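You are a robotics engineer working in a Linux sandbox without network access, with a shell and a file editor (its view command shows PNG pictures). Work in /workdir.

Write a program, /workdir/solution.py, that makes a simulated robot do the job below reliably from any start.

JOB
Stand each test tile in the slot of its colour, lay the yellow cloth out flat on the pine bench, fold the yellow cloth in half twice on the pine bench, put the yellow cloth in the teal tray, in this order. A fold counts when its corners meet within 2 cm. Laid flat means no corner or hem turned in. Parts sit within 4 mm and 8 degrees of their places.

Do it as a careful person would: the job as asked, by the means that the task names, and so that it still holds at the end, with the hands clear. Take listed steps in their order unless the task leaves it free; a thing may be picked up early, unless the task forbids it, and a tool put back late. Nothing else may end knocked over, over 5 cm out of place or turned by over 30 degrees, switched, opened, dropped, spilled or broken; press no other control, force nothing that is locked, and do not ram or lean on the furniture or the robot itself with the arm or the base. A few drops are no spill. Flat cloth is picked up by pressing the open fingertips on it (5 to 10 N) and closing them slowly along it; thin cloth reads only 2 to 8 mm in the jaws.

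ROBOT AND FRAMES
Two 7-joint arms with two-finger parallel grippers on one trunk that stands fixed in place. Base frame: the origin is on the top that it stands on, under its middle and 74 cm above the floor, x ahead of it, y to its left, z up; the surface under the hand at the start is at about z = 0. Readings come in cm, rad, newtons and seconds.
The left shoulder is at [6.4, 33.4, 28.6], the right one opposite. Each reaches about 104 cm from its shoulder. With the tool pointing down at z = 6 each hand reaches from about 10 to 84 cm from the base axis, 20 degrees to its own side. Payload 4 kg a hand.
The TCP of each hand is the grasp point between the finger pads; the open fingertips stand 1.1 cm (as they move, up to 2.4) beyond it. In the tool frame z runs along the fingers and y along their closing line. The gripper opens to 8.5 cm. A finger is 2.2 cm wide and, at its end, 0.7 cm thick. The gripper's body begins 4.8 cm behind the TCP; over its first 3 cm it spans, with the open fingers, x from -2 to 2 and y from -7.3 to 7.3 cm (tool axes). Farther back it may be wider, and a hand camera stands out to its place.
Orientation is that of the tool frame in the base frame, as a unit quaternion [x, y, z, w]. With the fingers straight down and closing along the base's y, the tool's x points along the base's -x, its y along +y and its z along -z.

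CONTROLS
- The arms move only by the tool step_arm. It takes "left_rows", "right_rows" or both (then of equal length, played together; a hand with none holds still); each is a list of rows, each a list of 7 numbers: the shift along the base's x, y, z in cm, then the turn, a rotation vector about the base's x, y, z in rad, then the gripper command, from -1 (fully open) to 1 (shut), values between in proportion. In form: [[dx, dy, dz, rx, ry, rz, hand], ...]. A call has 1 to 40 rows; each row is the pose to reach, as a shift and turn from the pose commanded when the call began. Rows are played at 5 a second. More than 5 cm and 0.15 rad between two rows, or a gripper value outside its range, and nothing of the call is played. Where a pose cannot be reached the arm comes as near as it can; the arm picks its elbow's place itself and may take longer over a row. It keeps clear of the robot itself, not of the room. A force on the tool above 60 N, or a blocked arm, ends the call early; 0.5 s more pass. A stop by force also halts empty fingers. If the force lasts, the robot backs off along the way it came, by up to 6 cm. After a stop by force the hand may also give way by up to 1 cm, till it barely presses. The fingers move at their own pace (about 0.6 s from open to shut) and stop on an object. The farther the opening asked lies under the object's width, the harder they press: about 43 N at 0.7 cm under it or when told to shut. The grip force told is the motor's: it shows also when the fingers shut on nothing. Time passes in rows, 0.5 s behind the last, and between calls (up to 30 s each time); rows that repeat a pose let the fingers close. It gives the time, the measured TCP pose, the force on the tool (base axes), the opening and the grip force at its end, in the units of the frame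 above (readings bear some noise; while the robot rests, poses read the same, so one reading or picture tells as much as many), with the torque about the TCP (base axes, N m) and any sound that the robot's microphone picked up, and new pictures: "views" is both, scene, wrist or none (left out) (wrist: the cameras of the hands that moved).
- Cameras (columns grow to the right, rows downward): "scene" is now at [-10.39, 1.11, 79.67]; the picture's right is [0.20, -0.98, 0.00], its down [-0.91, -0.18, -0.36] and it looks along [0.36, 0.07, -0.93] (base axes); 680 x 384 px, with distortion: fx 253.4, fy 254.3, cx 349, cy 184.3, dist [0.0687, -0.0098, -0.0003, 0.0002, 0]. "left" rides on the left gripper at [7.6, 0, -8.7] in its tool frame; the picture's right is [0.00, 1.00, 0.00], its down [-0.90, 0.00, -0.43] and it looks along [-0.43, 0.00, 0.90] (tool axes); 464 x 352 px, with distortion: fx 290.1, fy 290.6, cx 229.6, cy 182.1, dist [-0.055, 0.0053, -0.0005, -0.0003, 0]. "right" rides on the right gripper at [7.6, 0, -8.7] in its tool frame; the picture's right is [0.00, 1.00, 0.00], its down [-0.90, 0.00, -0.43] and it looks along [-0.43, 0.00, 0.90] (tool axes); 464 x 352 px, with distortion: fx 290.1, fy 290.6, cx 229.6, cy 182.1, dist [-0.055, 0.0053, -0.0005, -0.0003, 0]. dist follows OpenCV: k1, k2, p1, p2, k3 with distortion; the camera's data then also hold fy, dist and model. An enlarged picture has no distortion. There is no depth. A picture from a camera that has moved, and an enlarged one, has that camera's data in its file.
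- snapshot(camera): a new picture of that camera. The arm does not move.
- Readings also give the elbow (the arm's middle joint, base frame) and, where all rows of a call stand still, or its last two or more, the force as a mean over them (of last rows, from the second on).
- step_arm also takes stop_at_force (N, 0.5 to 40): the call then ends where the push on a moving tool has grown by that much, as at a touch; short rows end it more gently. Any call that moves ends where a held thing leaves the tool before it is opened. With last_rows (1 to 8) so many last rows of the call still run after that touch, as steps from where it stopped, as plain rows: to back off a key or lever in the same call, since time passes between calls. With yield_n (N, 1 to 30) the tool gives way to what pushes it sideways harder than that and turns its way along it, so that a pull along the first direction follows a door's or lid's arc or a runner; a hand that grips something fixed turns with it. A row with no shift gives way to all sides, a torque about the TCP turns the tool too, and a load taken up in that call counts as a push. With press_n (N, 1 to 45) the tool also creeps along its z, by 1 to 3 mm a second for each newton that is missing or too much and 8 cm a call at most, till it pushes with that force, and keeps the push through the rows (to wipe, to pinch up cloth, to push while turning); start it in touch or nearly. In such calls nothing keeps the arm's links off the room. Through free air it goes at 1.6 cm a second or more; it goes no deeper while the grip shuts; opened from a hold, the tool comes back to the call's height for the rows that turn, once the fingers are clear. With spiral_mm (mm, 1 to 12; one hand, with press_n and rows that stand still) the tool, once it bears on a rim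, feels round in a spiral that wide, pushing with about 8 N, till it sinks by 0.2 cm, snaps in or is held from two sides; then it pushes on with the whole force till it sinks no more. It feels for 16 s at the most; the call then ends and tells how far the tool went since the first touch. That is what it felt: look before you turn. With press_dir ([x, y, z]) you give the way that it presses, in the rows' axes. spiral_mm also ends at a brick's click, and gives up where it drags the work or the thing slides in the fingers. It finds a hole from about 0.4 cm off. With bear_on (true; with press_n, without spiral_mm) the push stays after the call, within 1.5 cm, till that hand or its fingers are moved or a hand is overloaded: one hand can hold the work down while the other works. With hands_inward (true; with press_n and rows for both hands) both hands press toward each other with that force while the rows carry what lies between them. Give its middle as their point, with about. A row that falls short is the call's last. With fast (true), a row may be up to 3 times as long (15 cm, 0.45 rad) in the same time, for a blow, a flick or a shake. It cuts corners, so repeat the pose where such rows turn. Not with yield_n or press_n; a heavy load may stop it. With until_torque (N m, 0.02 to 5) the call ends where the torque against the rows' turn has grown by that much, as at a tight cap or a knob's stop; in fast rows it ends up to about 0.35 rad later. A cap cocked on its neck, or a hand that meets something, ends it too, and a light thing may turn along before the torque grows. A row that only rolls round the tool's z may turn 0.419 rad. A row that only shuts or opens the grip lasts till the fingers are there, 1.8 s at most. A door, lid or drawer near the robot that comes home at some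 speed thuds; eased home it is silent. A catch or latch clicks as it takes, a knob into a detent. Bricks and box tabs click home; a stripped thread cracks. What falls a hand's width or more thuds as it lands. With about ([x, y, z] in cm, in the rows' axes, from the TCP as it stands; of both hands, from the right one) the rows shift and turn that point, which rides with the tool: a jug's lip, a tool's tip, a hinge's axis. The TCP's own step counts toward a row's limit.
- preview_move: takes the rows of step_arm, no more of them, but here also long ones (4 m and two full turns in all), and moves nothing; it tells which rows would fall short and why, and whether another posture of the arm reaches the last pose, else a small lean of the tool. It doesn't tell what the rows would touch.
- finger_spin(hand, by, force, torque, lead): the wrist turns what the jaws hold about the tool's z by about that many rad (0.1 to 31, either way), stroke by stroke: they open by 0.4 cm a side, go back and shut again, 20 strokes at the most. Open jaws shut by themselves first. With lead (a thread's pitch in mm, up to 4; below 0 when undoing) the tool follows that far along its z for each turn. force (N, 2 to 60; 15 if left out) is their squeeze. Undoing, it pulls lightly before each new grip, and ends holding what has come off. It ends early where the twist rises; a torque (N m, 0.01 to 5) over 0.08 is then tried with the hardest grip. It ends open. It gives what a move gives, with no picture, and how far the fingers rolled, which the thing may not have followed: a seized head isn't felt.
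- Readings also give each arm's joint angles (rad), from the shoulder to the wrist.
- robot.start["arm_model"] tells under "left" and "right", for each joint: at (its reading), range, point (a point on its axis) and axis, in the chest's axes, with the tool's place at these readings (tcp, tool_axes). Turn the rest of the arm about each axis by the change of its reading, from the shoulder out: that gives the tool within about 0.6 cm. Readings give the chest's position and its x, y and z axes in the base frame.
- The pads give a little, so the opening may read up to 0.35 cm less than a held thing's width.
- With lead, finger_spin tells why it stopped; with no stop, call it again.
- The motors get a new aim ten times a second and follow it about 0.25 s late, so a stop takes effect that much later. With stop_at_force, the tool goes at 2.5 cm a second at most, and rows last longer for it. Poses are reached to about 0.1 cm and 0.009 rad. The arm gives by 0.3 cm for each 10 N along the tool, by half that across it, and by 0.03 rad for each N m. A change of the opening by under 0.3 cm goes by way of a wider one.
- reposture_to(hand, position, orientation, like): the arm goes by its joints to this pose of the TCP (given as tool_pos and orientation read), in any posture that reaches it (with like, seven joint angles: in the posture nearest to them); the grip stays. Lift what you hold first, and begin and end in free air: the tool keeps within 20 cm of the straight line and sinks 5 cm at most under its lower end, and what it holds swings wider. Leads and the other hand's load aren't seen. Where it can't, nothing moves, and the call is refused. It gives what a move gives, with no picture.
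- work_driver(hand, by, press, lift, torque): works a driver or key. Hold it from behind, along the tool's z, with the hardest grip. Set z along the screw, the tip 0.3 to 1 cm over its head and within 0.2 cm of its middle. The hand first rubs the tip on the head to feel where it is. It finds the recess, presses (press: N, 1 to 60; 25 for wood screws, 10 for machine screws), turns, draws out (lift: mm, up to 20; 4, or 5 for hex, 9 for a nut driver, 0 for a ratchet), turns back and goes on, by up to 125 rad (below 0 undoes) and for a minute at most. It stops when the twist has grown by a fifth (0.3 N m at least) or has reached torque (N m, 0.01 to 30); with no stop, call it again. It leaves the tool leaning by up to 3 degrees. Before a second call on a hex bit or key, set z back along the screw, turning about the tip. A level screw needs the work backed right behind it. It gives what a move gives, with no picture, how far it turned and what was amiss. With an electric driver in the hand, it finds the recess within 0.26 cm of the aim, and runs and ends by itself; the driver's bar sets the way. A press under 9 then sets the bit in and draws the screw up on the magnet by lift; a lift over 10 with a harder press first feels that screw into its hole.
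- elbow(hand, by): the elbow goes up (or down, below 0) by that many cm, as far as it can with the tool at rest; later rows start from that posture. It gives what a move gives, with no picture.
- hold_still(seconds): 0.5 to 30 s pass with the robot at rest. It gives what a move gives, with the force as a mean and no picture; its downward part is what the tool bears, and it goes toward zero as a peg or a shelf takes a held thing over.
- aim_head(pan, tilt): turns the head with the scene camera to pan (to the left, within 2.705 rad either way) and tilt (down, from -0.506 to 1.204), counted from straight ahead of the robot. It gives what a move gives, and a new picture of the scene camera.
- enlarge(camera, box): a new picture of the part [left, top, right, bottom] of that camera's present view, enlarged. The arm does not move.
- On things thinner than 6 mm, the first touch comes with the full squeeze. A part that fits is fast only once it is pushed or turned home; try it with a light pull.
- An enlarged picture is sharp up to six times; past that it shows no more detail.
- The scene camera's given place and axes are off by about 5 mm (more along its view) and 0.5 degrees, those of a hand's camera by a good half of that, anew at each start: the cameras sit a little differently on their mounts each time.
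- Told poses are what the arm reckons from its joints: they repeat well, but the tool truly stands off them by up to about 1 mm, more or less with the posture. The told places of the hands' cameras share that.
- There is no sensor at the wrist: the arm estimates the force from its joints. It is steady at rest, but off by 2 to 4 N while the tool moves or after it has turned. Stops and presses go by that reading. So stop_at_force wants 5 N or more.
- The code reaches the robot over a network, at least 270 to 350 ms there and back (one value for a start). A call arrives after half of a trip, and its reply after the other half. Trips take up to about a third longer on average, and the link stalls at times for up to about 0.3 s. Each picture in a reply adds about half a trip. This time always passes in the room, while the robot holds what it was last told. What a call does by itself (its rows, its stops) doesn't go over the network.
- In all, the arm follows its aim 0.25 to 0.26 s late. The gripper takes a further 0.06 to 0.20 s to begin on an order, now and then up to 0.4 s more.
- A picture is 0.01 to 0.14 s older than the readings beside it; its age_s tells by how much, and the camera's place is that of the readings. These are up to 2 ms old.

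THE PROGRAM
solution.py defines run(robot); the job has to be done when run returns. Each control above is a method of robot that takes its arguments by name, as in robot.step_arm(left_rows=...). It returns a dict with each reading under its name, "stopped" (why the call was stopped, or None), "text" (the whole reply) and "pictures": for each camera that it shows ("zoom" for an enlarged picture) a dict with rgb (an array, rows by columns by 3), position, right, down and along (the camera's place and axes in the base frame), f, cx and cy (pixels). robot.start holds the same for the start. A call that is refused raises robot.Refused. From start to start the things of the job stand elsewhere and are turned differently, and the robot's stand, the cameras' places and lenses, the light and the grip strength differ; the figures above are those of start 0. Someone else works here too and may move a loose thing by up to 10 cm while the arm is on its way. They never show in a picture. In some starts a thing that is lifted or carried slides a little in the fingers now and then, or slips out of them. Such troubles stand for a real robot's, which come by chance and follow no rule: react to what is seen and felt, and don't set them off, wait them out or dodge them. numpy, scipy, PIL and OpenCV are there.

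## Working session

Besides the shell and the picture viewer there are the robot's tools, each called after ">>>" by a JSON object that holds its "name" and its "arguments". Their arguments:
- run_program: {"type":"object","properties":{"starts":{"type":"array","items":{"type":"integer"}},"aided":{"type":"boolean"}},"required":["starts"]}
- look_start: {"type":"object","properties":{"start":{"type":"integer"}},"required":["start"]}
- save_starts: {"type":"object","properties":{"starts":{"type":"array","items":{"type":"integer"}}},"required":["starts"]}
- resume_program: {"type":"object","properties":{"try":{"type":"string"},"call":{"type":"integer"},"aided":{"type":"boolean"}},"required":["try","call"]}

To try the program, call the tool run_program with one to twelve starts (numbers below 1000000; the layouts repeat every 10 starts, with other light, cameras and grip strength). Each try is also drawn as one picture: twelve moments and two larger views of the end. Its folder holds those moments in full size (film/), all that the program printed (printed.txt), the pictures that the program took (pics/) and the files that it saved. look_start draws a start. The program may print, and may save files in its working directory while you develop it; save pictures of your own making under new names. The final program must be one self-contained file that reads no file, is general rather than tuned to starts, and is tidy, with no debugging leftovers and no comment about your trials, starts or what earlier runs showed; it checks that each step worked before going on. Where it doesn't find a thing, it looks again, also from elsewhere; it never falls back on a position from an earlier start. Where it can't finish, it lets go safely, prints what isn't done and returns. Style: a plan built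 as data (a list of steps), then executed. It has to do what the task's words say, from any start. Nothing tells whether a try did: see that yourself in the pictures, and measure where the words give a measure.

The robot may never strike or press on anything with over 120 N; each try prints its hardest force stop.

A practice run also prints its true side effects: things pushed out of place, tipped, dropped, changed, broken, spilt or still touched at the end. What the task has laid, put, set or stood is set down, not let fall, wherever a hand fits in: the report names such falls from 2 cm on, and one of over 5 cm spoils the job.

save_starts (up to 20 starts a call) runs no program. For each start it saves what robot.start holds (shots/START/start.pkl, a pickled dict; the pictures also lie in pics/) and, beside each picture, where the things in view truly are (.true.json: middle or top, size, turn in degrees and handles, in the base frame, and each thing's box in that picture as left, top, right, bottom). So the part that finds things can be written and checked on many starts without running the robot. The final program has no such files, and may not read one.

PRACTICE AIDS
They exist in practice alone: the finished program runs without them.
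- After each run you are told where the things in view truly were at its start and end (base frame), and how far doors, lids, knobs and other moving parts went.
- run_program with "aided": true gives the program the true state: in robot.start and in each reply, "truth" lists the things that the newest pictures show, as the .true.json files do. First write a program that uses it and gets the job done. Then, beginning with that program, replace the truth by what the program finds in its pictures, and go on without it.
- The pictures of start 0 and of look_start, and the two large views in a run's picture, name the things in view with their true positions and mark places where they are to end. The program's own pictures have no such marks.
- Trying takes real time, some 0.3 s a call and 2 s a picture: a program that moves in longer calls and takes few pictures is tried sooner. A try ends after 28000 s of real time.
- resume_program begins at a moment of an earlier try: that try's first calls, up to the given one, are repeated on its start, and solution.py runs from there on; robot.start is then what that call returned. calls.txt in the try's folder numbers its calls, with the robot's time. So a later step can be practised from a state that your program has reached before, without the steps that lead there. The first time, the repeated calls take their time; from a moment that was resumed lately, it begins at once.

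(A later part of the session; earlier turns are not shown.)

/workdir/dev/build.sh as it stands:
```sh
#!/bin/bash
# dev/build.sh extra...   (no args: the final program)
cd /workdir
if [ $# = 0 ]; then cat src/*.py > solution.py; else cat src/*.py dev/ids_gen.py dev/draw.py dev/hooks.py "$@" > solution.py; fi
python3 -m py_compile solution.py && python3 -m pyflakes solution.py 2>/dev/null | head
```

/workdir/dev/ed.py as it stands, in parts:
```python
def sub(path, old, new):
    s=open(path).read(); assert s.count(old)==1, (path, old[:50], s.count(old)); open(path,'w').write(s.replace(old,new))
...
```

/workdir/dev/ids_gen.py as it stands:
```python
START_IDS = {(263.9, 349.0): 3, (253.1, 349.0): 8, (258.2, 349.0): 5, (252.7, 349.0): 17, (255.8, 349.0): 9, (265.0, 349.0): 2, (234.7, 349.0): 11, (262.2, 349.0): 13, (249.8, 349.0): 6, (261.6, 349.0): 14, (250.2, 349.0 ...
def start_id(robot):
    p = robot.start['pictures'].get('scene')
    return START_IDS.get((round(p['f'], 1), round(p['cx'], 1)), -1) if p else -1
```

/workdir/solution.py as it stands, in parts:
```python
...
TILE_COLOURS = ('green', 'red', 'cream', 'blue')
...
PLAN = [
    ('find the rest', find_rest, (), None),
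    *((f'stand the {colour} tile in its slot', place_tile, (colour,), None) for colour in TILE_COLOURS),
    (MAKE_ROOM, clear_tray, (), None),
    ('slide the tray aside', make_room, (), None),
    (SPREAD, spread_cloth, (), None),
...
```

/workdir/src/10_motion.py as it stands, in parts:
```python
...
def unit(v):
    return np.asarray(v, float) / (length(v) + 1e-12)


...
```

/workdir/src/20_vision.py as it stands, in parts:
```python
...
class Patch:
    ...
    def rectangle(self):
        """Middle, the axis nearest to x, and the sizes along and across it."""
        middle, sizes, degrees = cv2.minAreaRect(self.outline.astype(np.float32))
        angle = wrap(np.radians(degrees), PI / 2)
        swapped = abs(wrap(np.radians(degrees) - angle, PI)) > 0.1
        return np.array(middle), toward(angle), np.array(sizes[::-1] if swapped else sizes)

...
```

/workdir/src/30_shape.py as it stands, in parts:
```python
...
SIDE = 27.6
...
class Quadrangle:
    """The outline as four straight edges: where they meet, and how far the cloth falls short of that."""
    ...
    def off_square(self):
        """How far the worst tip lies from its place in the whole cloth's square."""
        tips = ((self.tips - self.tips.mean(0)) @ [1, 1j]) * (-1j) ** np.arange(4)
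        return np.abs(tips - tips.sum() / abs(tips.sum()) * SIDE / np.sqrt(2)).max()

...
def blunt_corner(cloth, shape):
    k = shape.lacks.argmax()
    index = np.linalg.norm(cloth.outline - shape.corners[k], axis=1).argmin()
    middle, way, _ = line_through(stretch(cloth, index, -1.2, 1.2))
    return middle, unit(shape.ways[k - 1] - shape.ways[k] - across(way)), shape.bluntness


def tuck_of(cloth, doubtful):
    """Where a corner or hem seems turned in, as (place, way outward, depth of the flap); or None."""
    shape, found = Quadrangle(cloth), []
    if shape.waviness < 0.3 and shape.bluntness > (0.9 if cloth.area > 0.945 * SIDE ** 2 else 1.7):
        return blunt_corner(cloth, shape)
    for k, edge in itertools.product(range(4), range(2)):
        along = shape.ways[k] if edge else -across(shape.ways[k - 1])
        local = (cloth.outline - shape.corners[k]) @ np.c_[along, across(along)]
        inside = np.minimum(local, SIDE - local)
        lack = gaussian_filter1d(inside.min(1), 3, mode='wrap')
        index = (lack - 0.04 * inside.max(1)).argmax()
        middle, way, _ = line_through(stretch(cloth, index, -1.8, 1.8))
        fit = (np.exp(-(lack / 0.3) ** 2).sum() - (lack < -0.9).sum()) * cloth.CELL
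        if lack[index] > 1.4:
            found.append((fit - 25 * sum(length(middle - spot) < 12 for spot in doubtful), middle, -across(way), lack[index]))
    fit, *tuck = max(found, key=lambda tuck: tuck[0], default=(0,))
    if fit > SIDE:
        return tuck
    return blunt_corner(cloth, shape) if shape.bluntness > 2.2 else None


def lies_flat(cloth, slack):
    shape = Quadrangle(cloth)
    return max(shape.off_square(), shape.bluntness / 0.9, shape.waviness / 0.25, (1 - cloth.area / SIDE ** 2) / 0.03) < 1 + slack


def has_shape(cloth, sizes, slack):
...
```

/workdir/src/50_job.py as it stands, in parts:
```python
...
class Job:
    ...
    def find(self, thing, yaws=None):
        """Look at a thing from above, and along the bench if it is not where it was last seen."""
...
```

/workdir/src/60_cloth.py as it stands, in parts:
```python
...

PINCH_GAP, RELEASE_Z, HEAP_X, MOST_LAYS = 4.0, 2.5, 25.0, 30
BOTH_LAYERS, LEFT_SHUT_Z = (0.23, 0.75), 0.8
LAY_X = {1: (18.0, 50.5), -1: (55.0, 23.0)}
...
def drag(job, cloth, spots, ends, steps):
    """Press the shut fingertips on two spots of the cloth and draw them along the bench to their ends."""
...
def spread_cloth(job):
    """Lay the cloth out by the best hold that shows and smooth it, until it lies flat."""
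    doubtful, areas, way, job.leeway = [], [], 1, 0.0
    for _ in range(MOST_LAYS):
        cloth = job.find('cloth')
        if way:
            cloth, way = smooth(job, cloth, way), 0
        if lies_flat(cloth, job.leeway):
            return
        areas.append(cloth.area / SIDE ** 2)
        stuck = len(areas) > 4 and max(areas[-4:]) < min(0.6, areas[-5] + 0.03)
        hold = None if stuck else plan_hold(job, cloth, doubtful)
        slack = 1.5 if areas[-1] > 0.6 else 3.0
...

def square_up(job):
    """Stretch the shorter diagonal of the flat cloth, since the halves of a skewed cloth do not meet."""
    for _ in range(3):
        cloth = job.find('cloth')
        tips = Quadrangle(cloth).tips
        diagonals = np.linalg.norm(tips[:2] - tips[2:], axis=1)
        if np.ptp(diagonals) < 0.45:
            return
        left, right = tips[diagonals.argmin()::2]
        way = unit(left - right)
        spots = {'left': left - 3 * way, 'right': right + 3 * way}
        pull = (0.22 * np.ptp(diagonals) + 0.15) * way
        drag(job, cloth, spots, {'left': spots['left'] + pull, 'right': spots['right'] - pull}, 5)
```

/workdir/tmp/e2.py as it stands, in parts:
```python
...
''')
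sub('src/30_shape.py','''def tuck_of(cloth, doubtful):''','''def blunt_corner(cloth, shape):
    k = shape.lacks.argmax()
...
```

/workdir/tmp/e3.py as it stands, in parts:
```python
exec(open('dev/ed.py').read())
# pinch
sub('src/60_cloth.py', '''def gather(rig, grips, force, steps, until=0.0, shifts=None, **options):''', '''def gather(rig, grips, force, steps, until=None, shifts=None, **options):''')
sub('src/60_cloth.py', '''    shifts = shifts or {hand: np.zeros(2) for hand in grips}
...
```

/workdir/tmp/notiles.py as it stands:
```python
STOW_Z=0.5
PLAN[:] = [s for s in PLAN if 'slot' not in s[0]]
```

View /workdir/tmp/m.png

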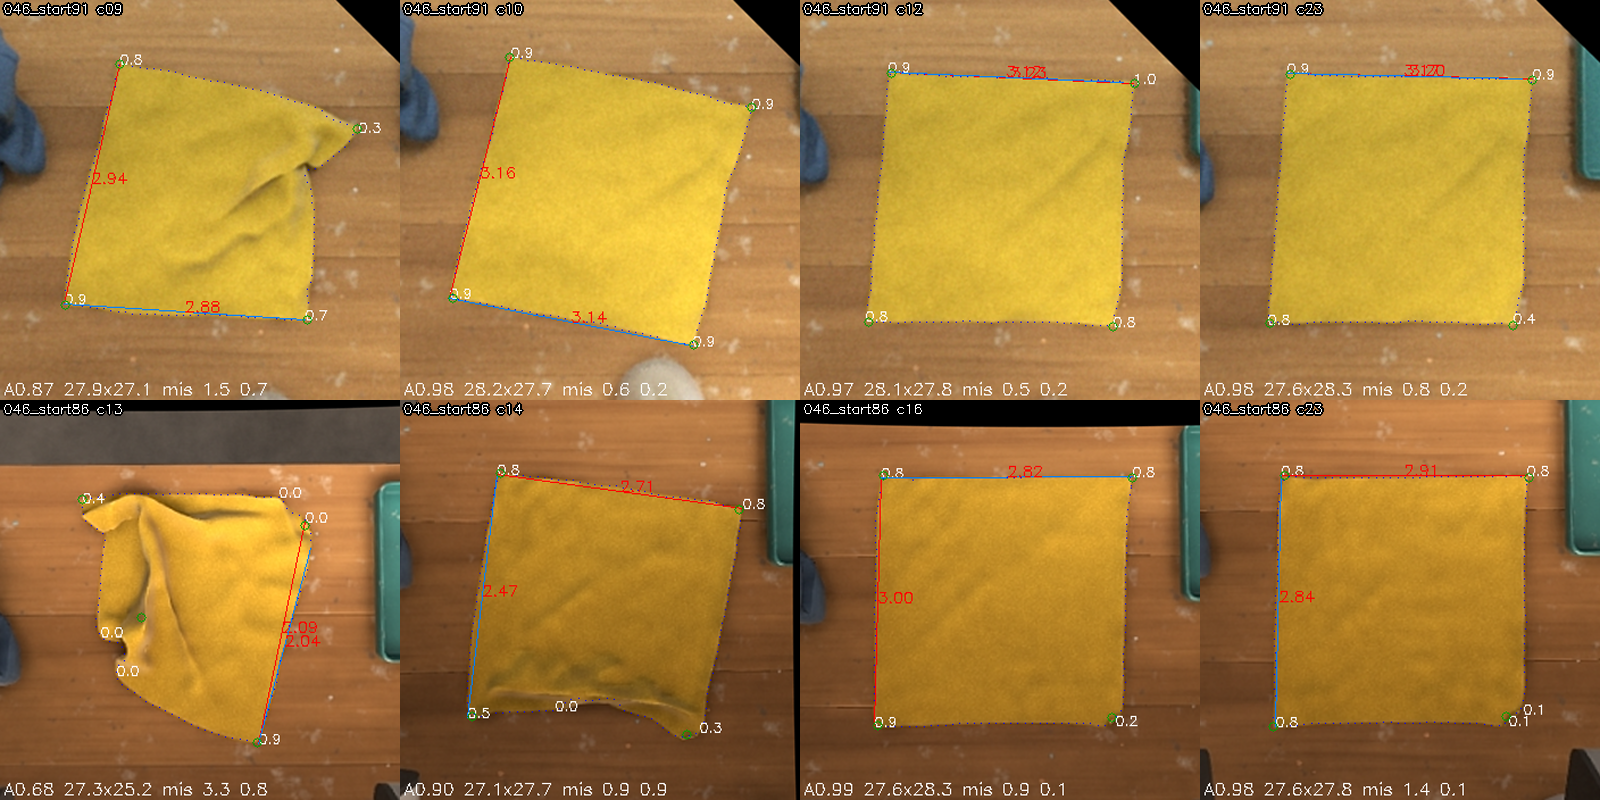

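```bash
cd /workdir; cat > tmp/e4.py <<'E'
exec(open('dev/ed.py').read())
sub('src/30_shape.py', """    if shape.waviness < 0.3 and shape.bluntness > (0.9 if cloth.area > 0.945 * SIDE ** 2 else 1.7):
        return blunt_corner(cloth, shape)
""", """    if shape.waviness < 0.3 and shape.bluntness > (0.9 if cloth.area > 0.945 * SIDE ** 2 else 1.7):
        return blunt_corner(cloth, shape)
    if shape.waviness < 0.2 and cloth.area > 0.965 * SIDE ** 2:
        return None
""")
sub('src/30_shape.py', """    return max(shape.off_square(), shape.bluntness / 0.9, shape.waviness / 0.25, (1 - cloth.area / SIDE ** 2) / 0.03) < 1 + slack
""", """    skew = shape.off_square() / (1.25 if shape.bluntness < 0.7 else 1)
    return max(skew, shape.bluntness / 0.9, shape.waviness / 0.25, (1 - cloth.area / SIDE ** 2) / 0.03) < 1 + slack
""")
sub('src/30_shape.py', """    shape = Quadrangle(cloth)
    spare = np.sort(shape.sides) - np.repeat(sizes, 2)
    return max(spare.max() / 0.5, -spare.min() / 2.3, shape.bluntness / 1.5, shape.waviness / 0.29) < 1 + slack
""", """    \"\"\"Whether the outline is a rectangle of these sizes; layers that do not meet make it larger or blunt.\"\"\"
    shape = Quadrangle(cloth)
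    spare, bulk = np.sort(shape.sides) - np.repeat(sizes, 2), np.sort(cloth.rectangle()[2]) - sizes
    return max(spare.max() / 0.5, -spare.min() / 2.3, bulk.max() / 0.85, shape.bluntness / 1.5, shape.waviness / 0.29) < 1 + slack
""")
sub('src/60_cloth.py', "PINCH_GAP, RELEASE_Z, HEAP_X, MOST_LAYS = 4.0, 2.5, 25.0, 30", "PINCH_GAP, RELEASE_Z, HEAP_X = 4.0, 2.5, 25.0\nPATIENCE = 2200  # seconds after which the cloth is not laid out anew")
sub('src/60_cloth.py', "BOTH_LAYERS, LEFT_SHUT_Z = (0.23, 0.75), 0.8", "BOTH_LAYERS, LEFT_SHUT_Z = (0.255, 0.75), 0.8")
sub('src/60_cloth.py', "    for _ in range(MOST_LAYS):\n", "    while job.rig.state['t'] < PATIENCE:\n")
s = open('src/60_cloth.py').read()
i = s.index("\n\ndef square_up")
s = s[:i].rstrip('\n') + '''


def square_up(job):
    """Stretch the shorter diagonal of the flat cloth, since the halves of a skewed cloth do not meet."""
    cloth = job.find('cloth')
    tips = Quadrangle(cloth).tips
    diagonals = np.linalg.norm(tips[:2] - tips[2:], axis=1)
    if np.ptp(diagonals) > 0.45:
        left, right = tips[diagonals.argmin()::2]
        way = unit(left - right)
        spots = {'left': left - 3 * way, 'right': right + 3 * way}
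        pull = (0.22 * np.ptp(diagonals) + 0.2) * way
        drag(job, cloth, spots, {'left': spots['left'] + pull, 'right': spots['right'] - pull}, 5)


'''
open('src/60_cloth.py', 'w').write(s)
E
python3 tmp/e4.py; tail -22 src/60_cloth.py; grep -h "^== cloth" runs/04[456]_*/log.txt | awk '{print}' | python3 -c "
import sys,re
for l in sys.stdin:
    m=re.search(r'\] \[\s*([\d.]+)\s+([\d.]+)\s*\] misfit \[\s*([\d.]+)\s+([\d.]+)\s*\] open ([\d.]+)',l)
    if m:
        a,b,bl,w,o=map(float,m.groups())
        if bl<1 and w<.25 and (o>.95 and max(a,b)>28.35 or .48<o<.55 and (max(a,b)>28.2 or min(a,b)>14.45)): print(l[:150].rstrip())
"; cat src/55_tiles.py
```

```text
        if hold:
            lay_by_hold(job.rig, hold)
            job.last_seen['cloth'], way = job.place + [4 * hold.way - 3, 0], hold.way
        else:
            lay_by_point(job, job.place[1])
        doubtful = [job.rig.aim[hand][:2] for hand in grips]
    raise Trouble('the cloth does not come to lie flat')


def square_up(job):
    """Stretch the shorter diagonal of the flat cloth, since the halves of a skewed cloth do not meet."""
    cloth = job.find('cloth')
    tips = Quadrangle(cloth).tips
    diagonals = np.linalg.norm(tips[:2] - tips[2:], axis=1)
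    if np.ptp(diagonals) > 0.45:
        left, right = tips[diagonals.argmin()::2]
        way = unit(left - right)
        spots = {'left': left - 3 * way, 'right': right + 3 * way}
        pull = (0.22 * np.ptp(diagonals) + 0.2) * way
        drag(job, cloth, spots, {'left': spots['left'] + pull, 'right': spots['right'] - pull}, 5)


== cloth 12 t 299.7 [ 40.8 -10.6] [28.3 14.1] misfit [0.76 0.14] open 0.52 sides [0.2, 27.5, 0.5, 27.0] diag 27.5 27.0 z [0.5, 0.4, 0.4, 0.3]
== cloth 16 t 528.7 [ 40.9 -10.6] [28.4 14.1] misfit [0.67 0.06] open 0.52 sides [27.1, 0.8, 27.4, 0.6] diag 27.8 26.6 z [0.2, 0.1, 0.1, 0.6]
# ---------------------------------------------------------------- placing the tiles

TILE_GRIP_DEPTH, TILE_GAP = 2.6, 3.4
TILE_HANG = TILE_WIDTH - TILE_GRIP_DEPTH


def find_rest(job):
    """Find the rest and, from views of it from three sides, how the right camera sits."""
    rig = job.rig
    for y in [hint[1] + 6 for hint in job.tile_hints[:1]] + [-70, -40, -90, -10]:
        views, spot = [], np.array([WORK_X, y])
        for yaw, height in ((0, 42), (PI, 36), (PI / 2, 29)):
            picture = rig.look(spot, height, [yaw], job.aside('left', spot[1] + 50))
            found = rest_in(picture, job.rest)
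            if found:
                job.rest, spot = found[0], found[0].middle
                views.append((picture, found[1]))
        error = camera_error(views, job.rest) if len(views) > 1 else None
        if error is not None:
            rig.camera_error = error
            job.rest = (rest_in(corrected(views[-1][0], error), job.rest) or [job.rest])[0]
            return
    raise Trouble('the rest with its slots is not to be seen')


def rest_unmoved(job, picture, least):
    return len(job.rest.matches(marks_in(picture), 0.35)) >= least


def tile_yaw(angle):
    """The yaw that closes the fingers across a tile of this heading."""
    return PI / 2 + wrap(angle - PI / 2, PI)


def free_spot(job):
    """The middle of the bare bench between the rest and the tray."""
    edge, tray = job.rest.footprint(1.5)[:, 1].max(), job.last_seen['tray']
    return np.array([WORK_X - 2, edge + (11 if tray is None else np.clip((tray[1] - TRAY_HALF - edge) / 2, 7, 11))])


def survey_tile(job, colour):
    """Look at the rest and round it until the tile is seen; at last a leaning tile passes as a lying one."""
    tiles_at = job.rest.middle if job.tiles_at is None else job.tiles_at
    for beside, height, turn, worst in ((tiles_at, 38, 0, 0.25), (free_spot(job), 50, 0, 0.25), (tiles_at, 44, PI / 2, 0.25),
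                                        (tiles_at, 44, -PI / 2, 0.25), (tiles_at, 50, 0, 0.9)):
        picture = job.rig.look((job.rest.middle + beside) / 2, height + 6 * (job.tiles_at is None),
                               [tile_yaw(job.rest.angle + PI / 2) + turn])
        found = rest_in(picture, job.rest)
        if not found:
            continue
        if len(found[1]) >= 6 or not rest_unmoved(job, picture, 3):
            job.rest = found[0]
        tile = tile_in(picture, colour, job.rest, job.rest.middle, 32, worst)
        if tile:
            return tile if tile.misfit < 0.25 else Tile(tile.middle, tile.angle, job.rest.ground(tile.middle) + TILE_THICKNESS)
    raise Trouble(f'the {colour} tile is not to be seen')


def is_seated(rest, colour, tile):
    return (abs(tile.top - SLOT_FLOOR_Z - TILE_WIDTH) < 0.1 and length(tile.middle - rest.slot(colour)) < 0.9
            and abs(wrap(tile.angle - rest.angle - PI / 2, PI)) < 0.14)


def holds_tile(rig):
    return abs(rig.gap('right') - TILE_THICKNESS) < 0.45


def pick_tile(job, colour, tile):
    """Look again from just above a standing tile and grip its top; give the grip, or None."""
    rig = job.rig
    above = pose(tile.middle, tile.top + 5, tile_yaw(tile.angle), gap=OPEN)
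    if not rig.move({'right': above}, hold=2, views='wrist'):
        return None
    near = tile_in(rig.picture('right'), colour, job.rest, tile.middle, 6)
    if not near or not near.standing or length(near.middle - tile.middle) > 1.5:
        return None
    grip = pose(near.middle, near.top - TILE_GRIP_DEPTH, tile_yaw(near.angle), gap=TILE_GAP)
    rig.move({'right': [altered(grip, z=near.top + z) for z in (4.5, 4, 3, 2, 1)]})
    if rig.move({'right': grip}, step=0.9):
        rig.move({'right': altered(grip, gap=0)}, hold=1)
        if holds_tile(rig):
            return altered(grip, gap=0)
    job.let_go(['right'], TILE_GAP)
    return None


def lower_tile(rig, floor, force=8):
    """Lower the held tile until it bears; tell whether it reached the floor, allowing for a slide in the fingers."""
    rig.move({'right': altered(rig.aim['right'], z=floor + TILE_HANG - 0.2)}, step=0.5, stop_at_force=force)
    return rig.measured('right')[2] < floor + TILE_HANG + 1.15


def seat_tile(job, colour, grip):
    """Carry the held tile over the others and lower it into its slot, or else put it back."""
    rig, rest = job.rig, job.rest
    over = SLOT_FLOOR_Z + TILE_WIDTH + 0.6 + TILE_HANG
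    above = pose(rest.slot(colour), REST_Z + 0.7 + TILE_HANG, tile_yaw(rest.angle + PI / 2))
    rig.move({'right': [altered(grip, z=over), altered(grip, z=over + 0.1), altered(above, z=over + 0.1),
                        altered(above, z=over)]}, step=2.2, hold=1, views='wrist')
    if holds_tile(rig):
        if rest_unmoved(job, rig.picture('right'), 2):
            rig.move({'right': above}, step=1.5)
            if lower_tile(rig, SLOT_FLOOR_Z) or lower_tile(rig, SLOT_FLOOR_Z, 12):
                return job.let_go(['right'], 2.6)
        rig.move({'right': [altered(rig.aim['right'], z=over), altered(grip, z=over), altered(grip, z=grip[2] + 1.2)]}, step=2.2)
        lower_tile(rig, grip[2] - TILE_HANG)
    job.let_go(['right'], TILE_GAP)


def shift_by_edges(job, grip, end):
    """Grip a lying tile by two opposite edges and set it down with the hand at end; tell whether it got there."""
    rig, held = job.rig, False
    if rig.travel({'right': altered(grip, z=grip[2] + 5)}):
        rig.move({'right': grip}, step=0.8, stop_at_force=12)
    if rig.aim['right'][2] < grip[2] + 1:
        rig.move({'right': altered(rig.aim['right'], gap=0)}, hold=3)
        way = [altered(grip, z=12, gap=0), altered(end, z=12), altered(end, z=end[2] + 4)]
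        held = rig.gap('right') > 1 and rig.move({'right': way}, step=2.2) and rig.gap('right') > 1
    if held:
        rig.move({'right': altered(end, z=end[2] - 0.2)}, step=0.5, stop_at_force=8)
    job.let_go(['right'], 8)
    return held


def raise_tile(job, colour, tile, attempt):
    """Bring a fallen tile to the bare bench, take it there with the wrist leaning and tip it upright."""
    spot, yaw, lean = free_spot(job), 1.25, PI / 4
    clear_of_row = job.rest.angle + wrap(tile.angle - job.rest.angle, PI / 2) + attempt % 2 * PI / 2
    grip = pose(tile.middle, tile.top - TILE_THICKNESS - 0.2, tile_yaw(clear_of_row), gap=8)
    if shift_by_edges(job, grip, pose(spot, -0.2, yaw)):
        tile = tile_in(job.rig.look(spot, 26, [PI / 2]), colour, job.rest, spot, 8)
        if tile and not tile.standing:
            way = toward(yaw + wrap(tile.angle - yaw, PI / 2))
            shift_by_edges(job, pose(tile.middle + 0.8 * way, 0.7, heading(way), way * lean, 8),
                           pose(spot, TILE_WIDTH / 2 + 0.8, heading(way), -way * lean))


def place_tile(job, colour):
    falls = itertools.count()
    for _ in range(9):
        tile = survey_tile(job, colour)
        if is_seated(job.rest, colour, tile):
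            return
        if job.tiles_at is None:
            job.tiles_at = tile.middle
        if not tile.standing:
            raise_tile(job, colour, tile, next(falls))
        elif (grip := pick_tile(job, colour, tile)) is not None:
            seat_tile(job, colour, grip)
    raise Trouble(f'the {colour} tile does not go into its slot')
```

```bash
cd /workdir; cat src/*.py tmp/notiles.py > solution.py; timeout 200 python3 dev/mock.py 0 | tail -3; cat > dev/x5.py <<'E'
_run = run
def run(robot):
    PLAN[:] = PLAN[:1 + len(TILE_COLOURS)]
    _run(robot)
E
dev/build.sh dev/x5.py
```

```text
REACH right 25.2 [ 22. -24.   3.] ['play', 'move', 'set_down', 'lay_by_hold']
The job is done.
done 433.2999999999999 [ 47.39972067 -14.90000085]
```

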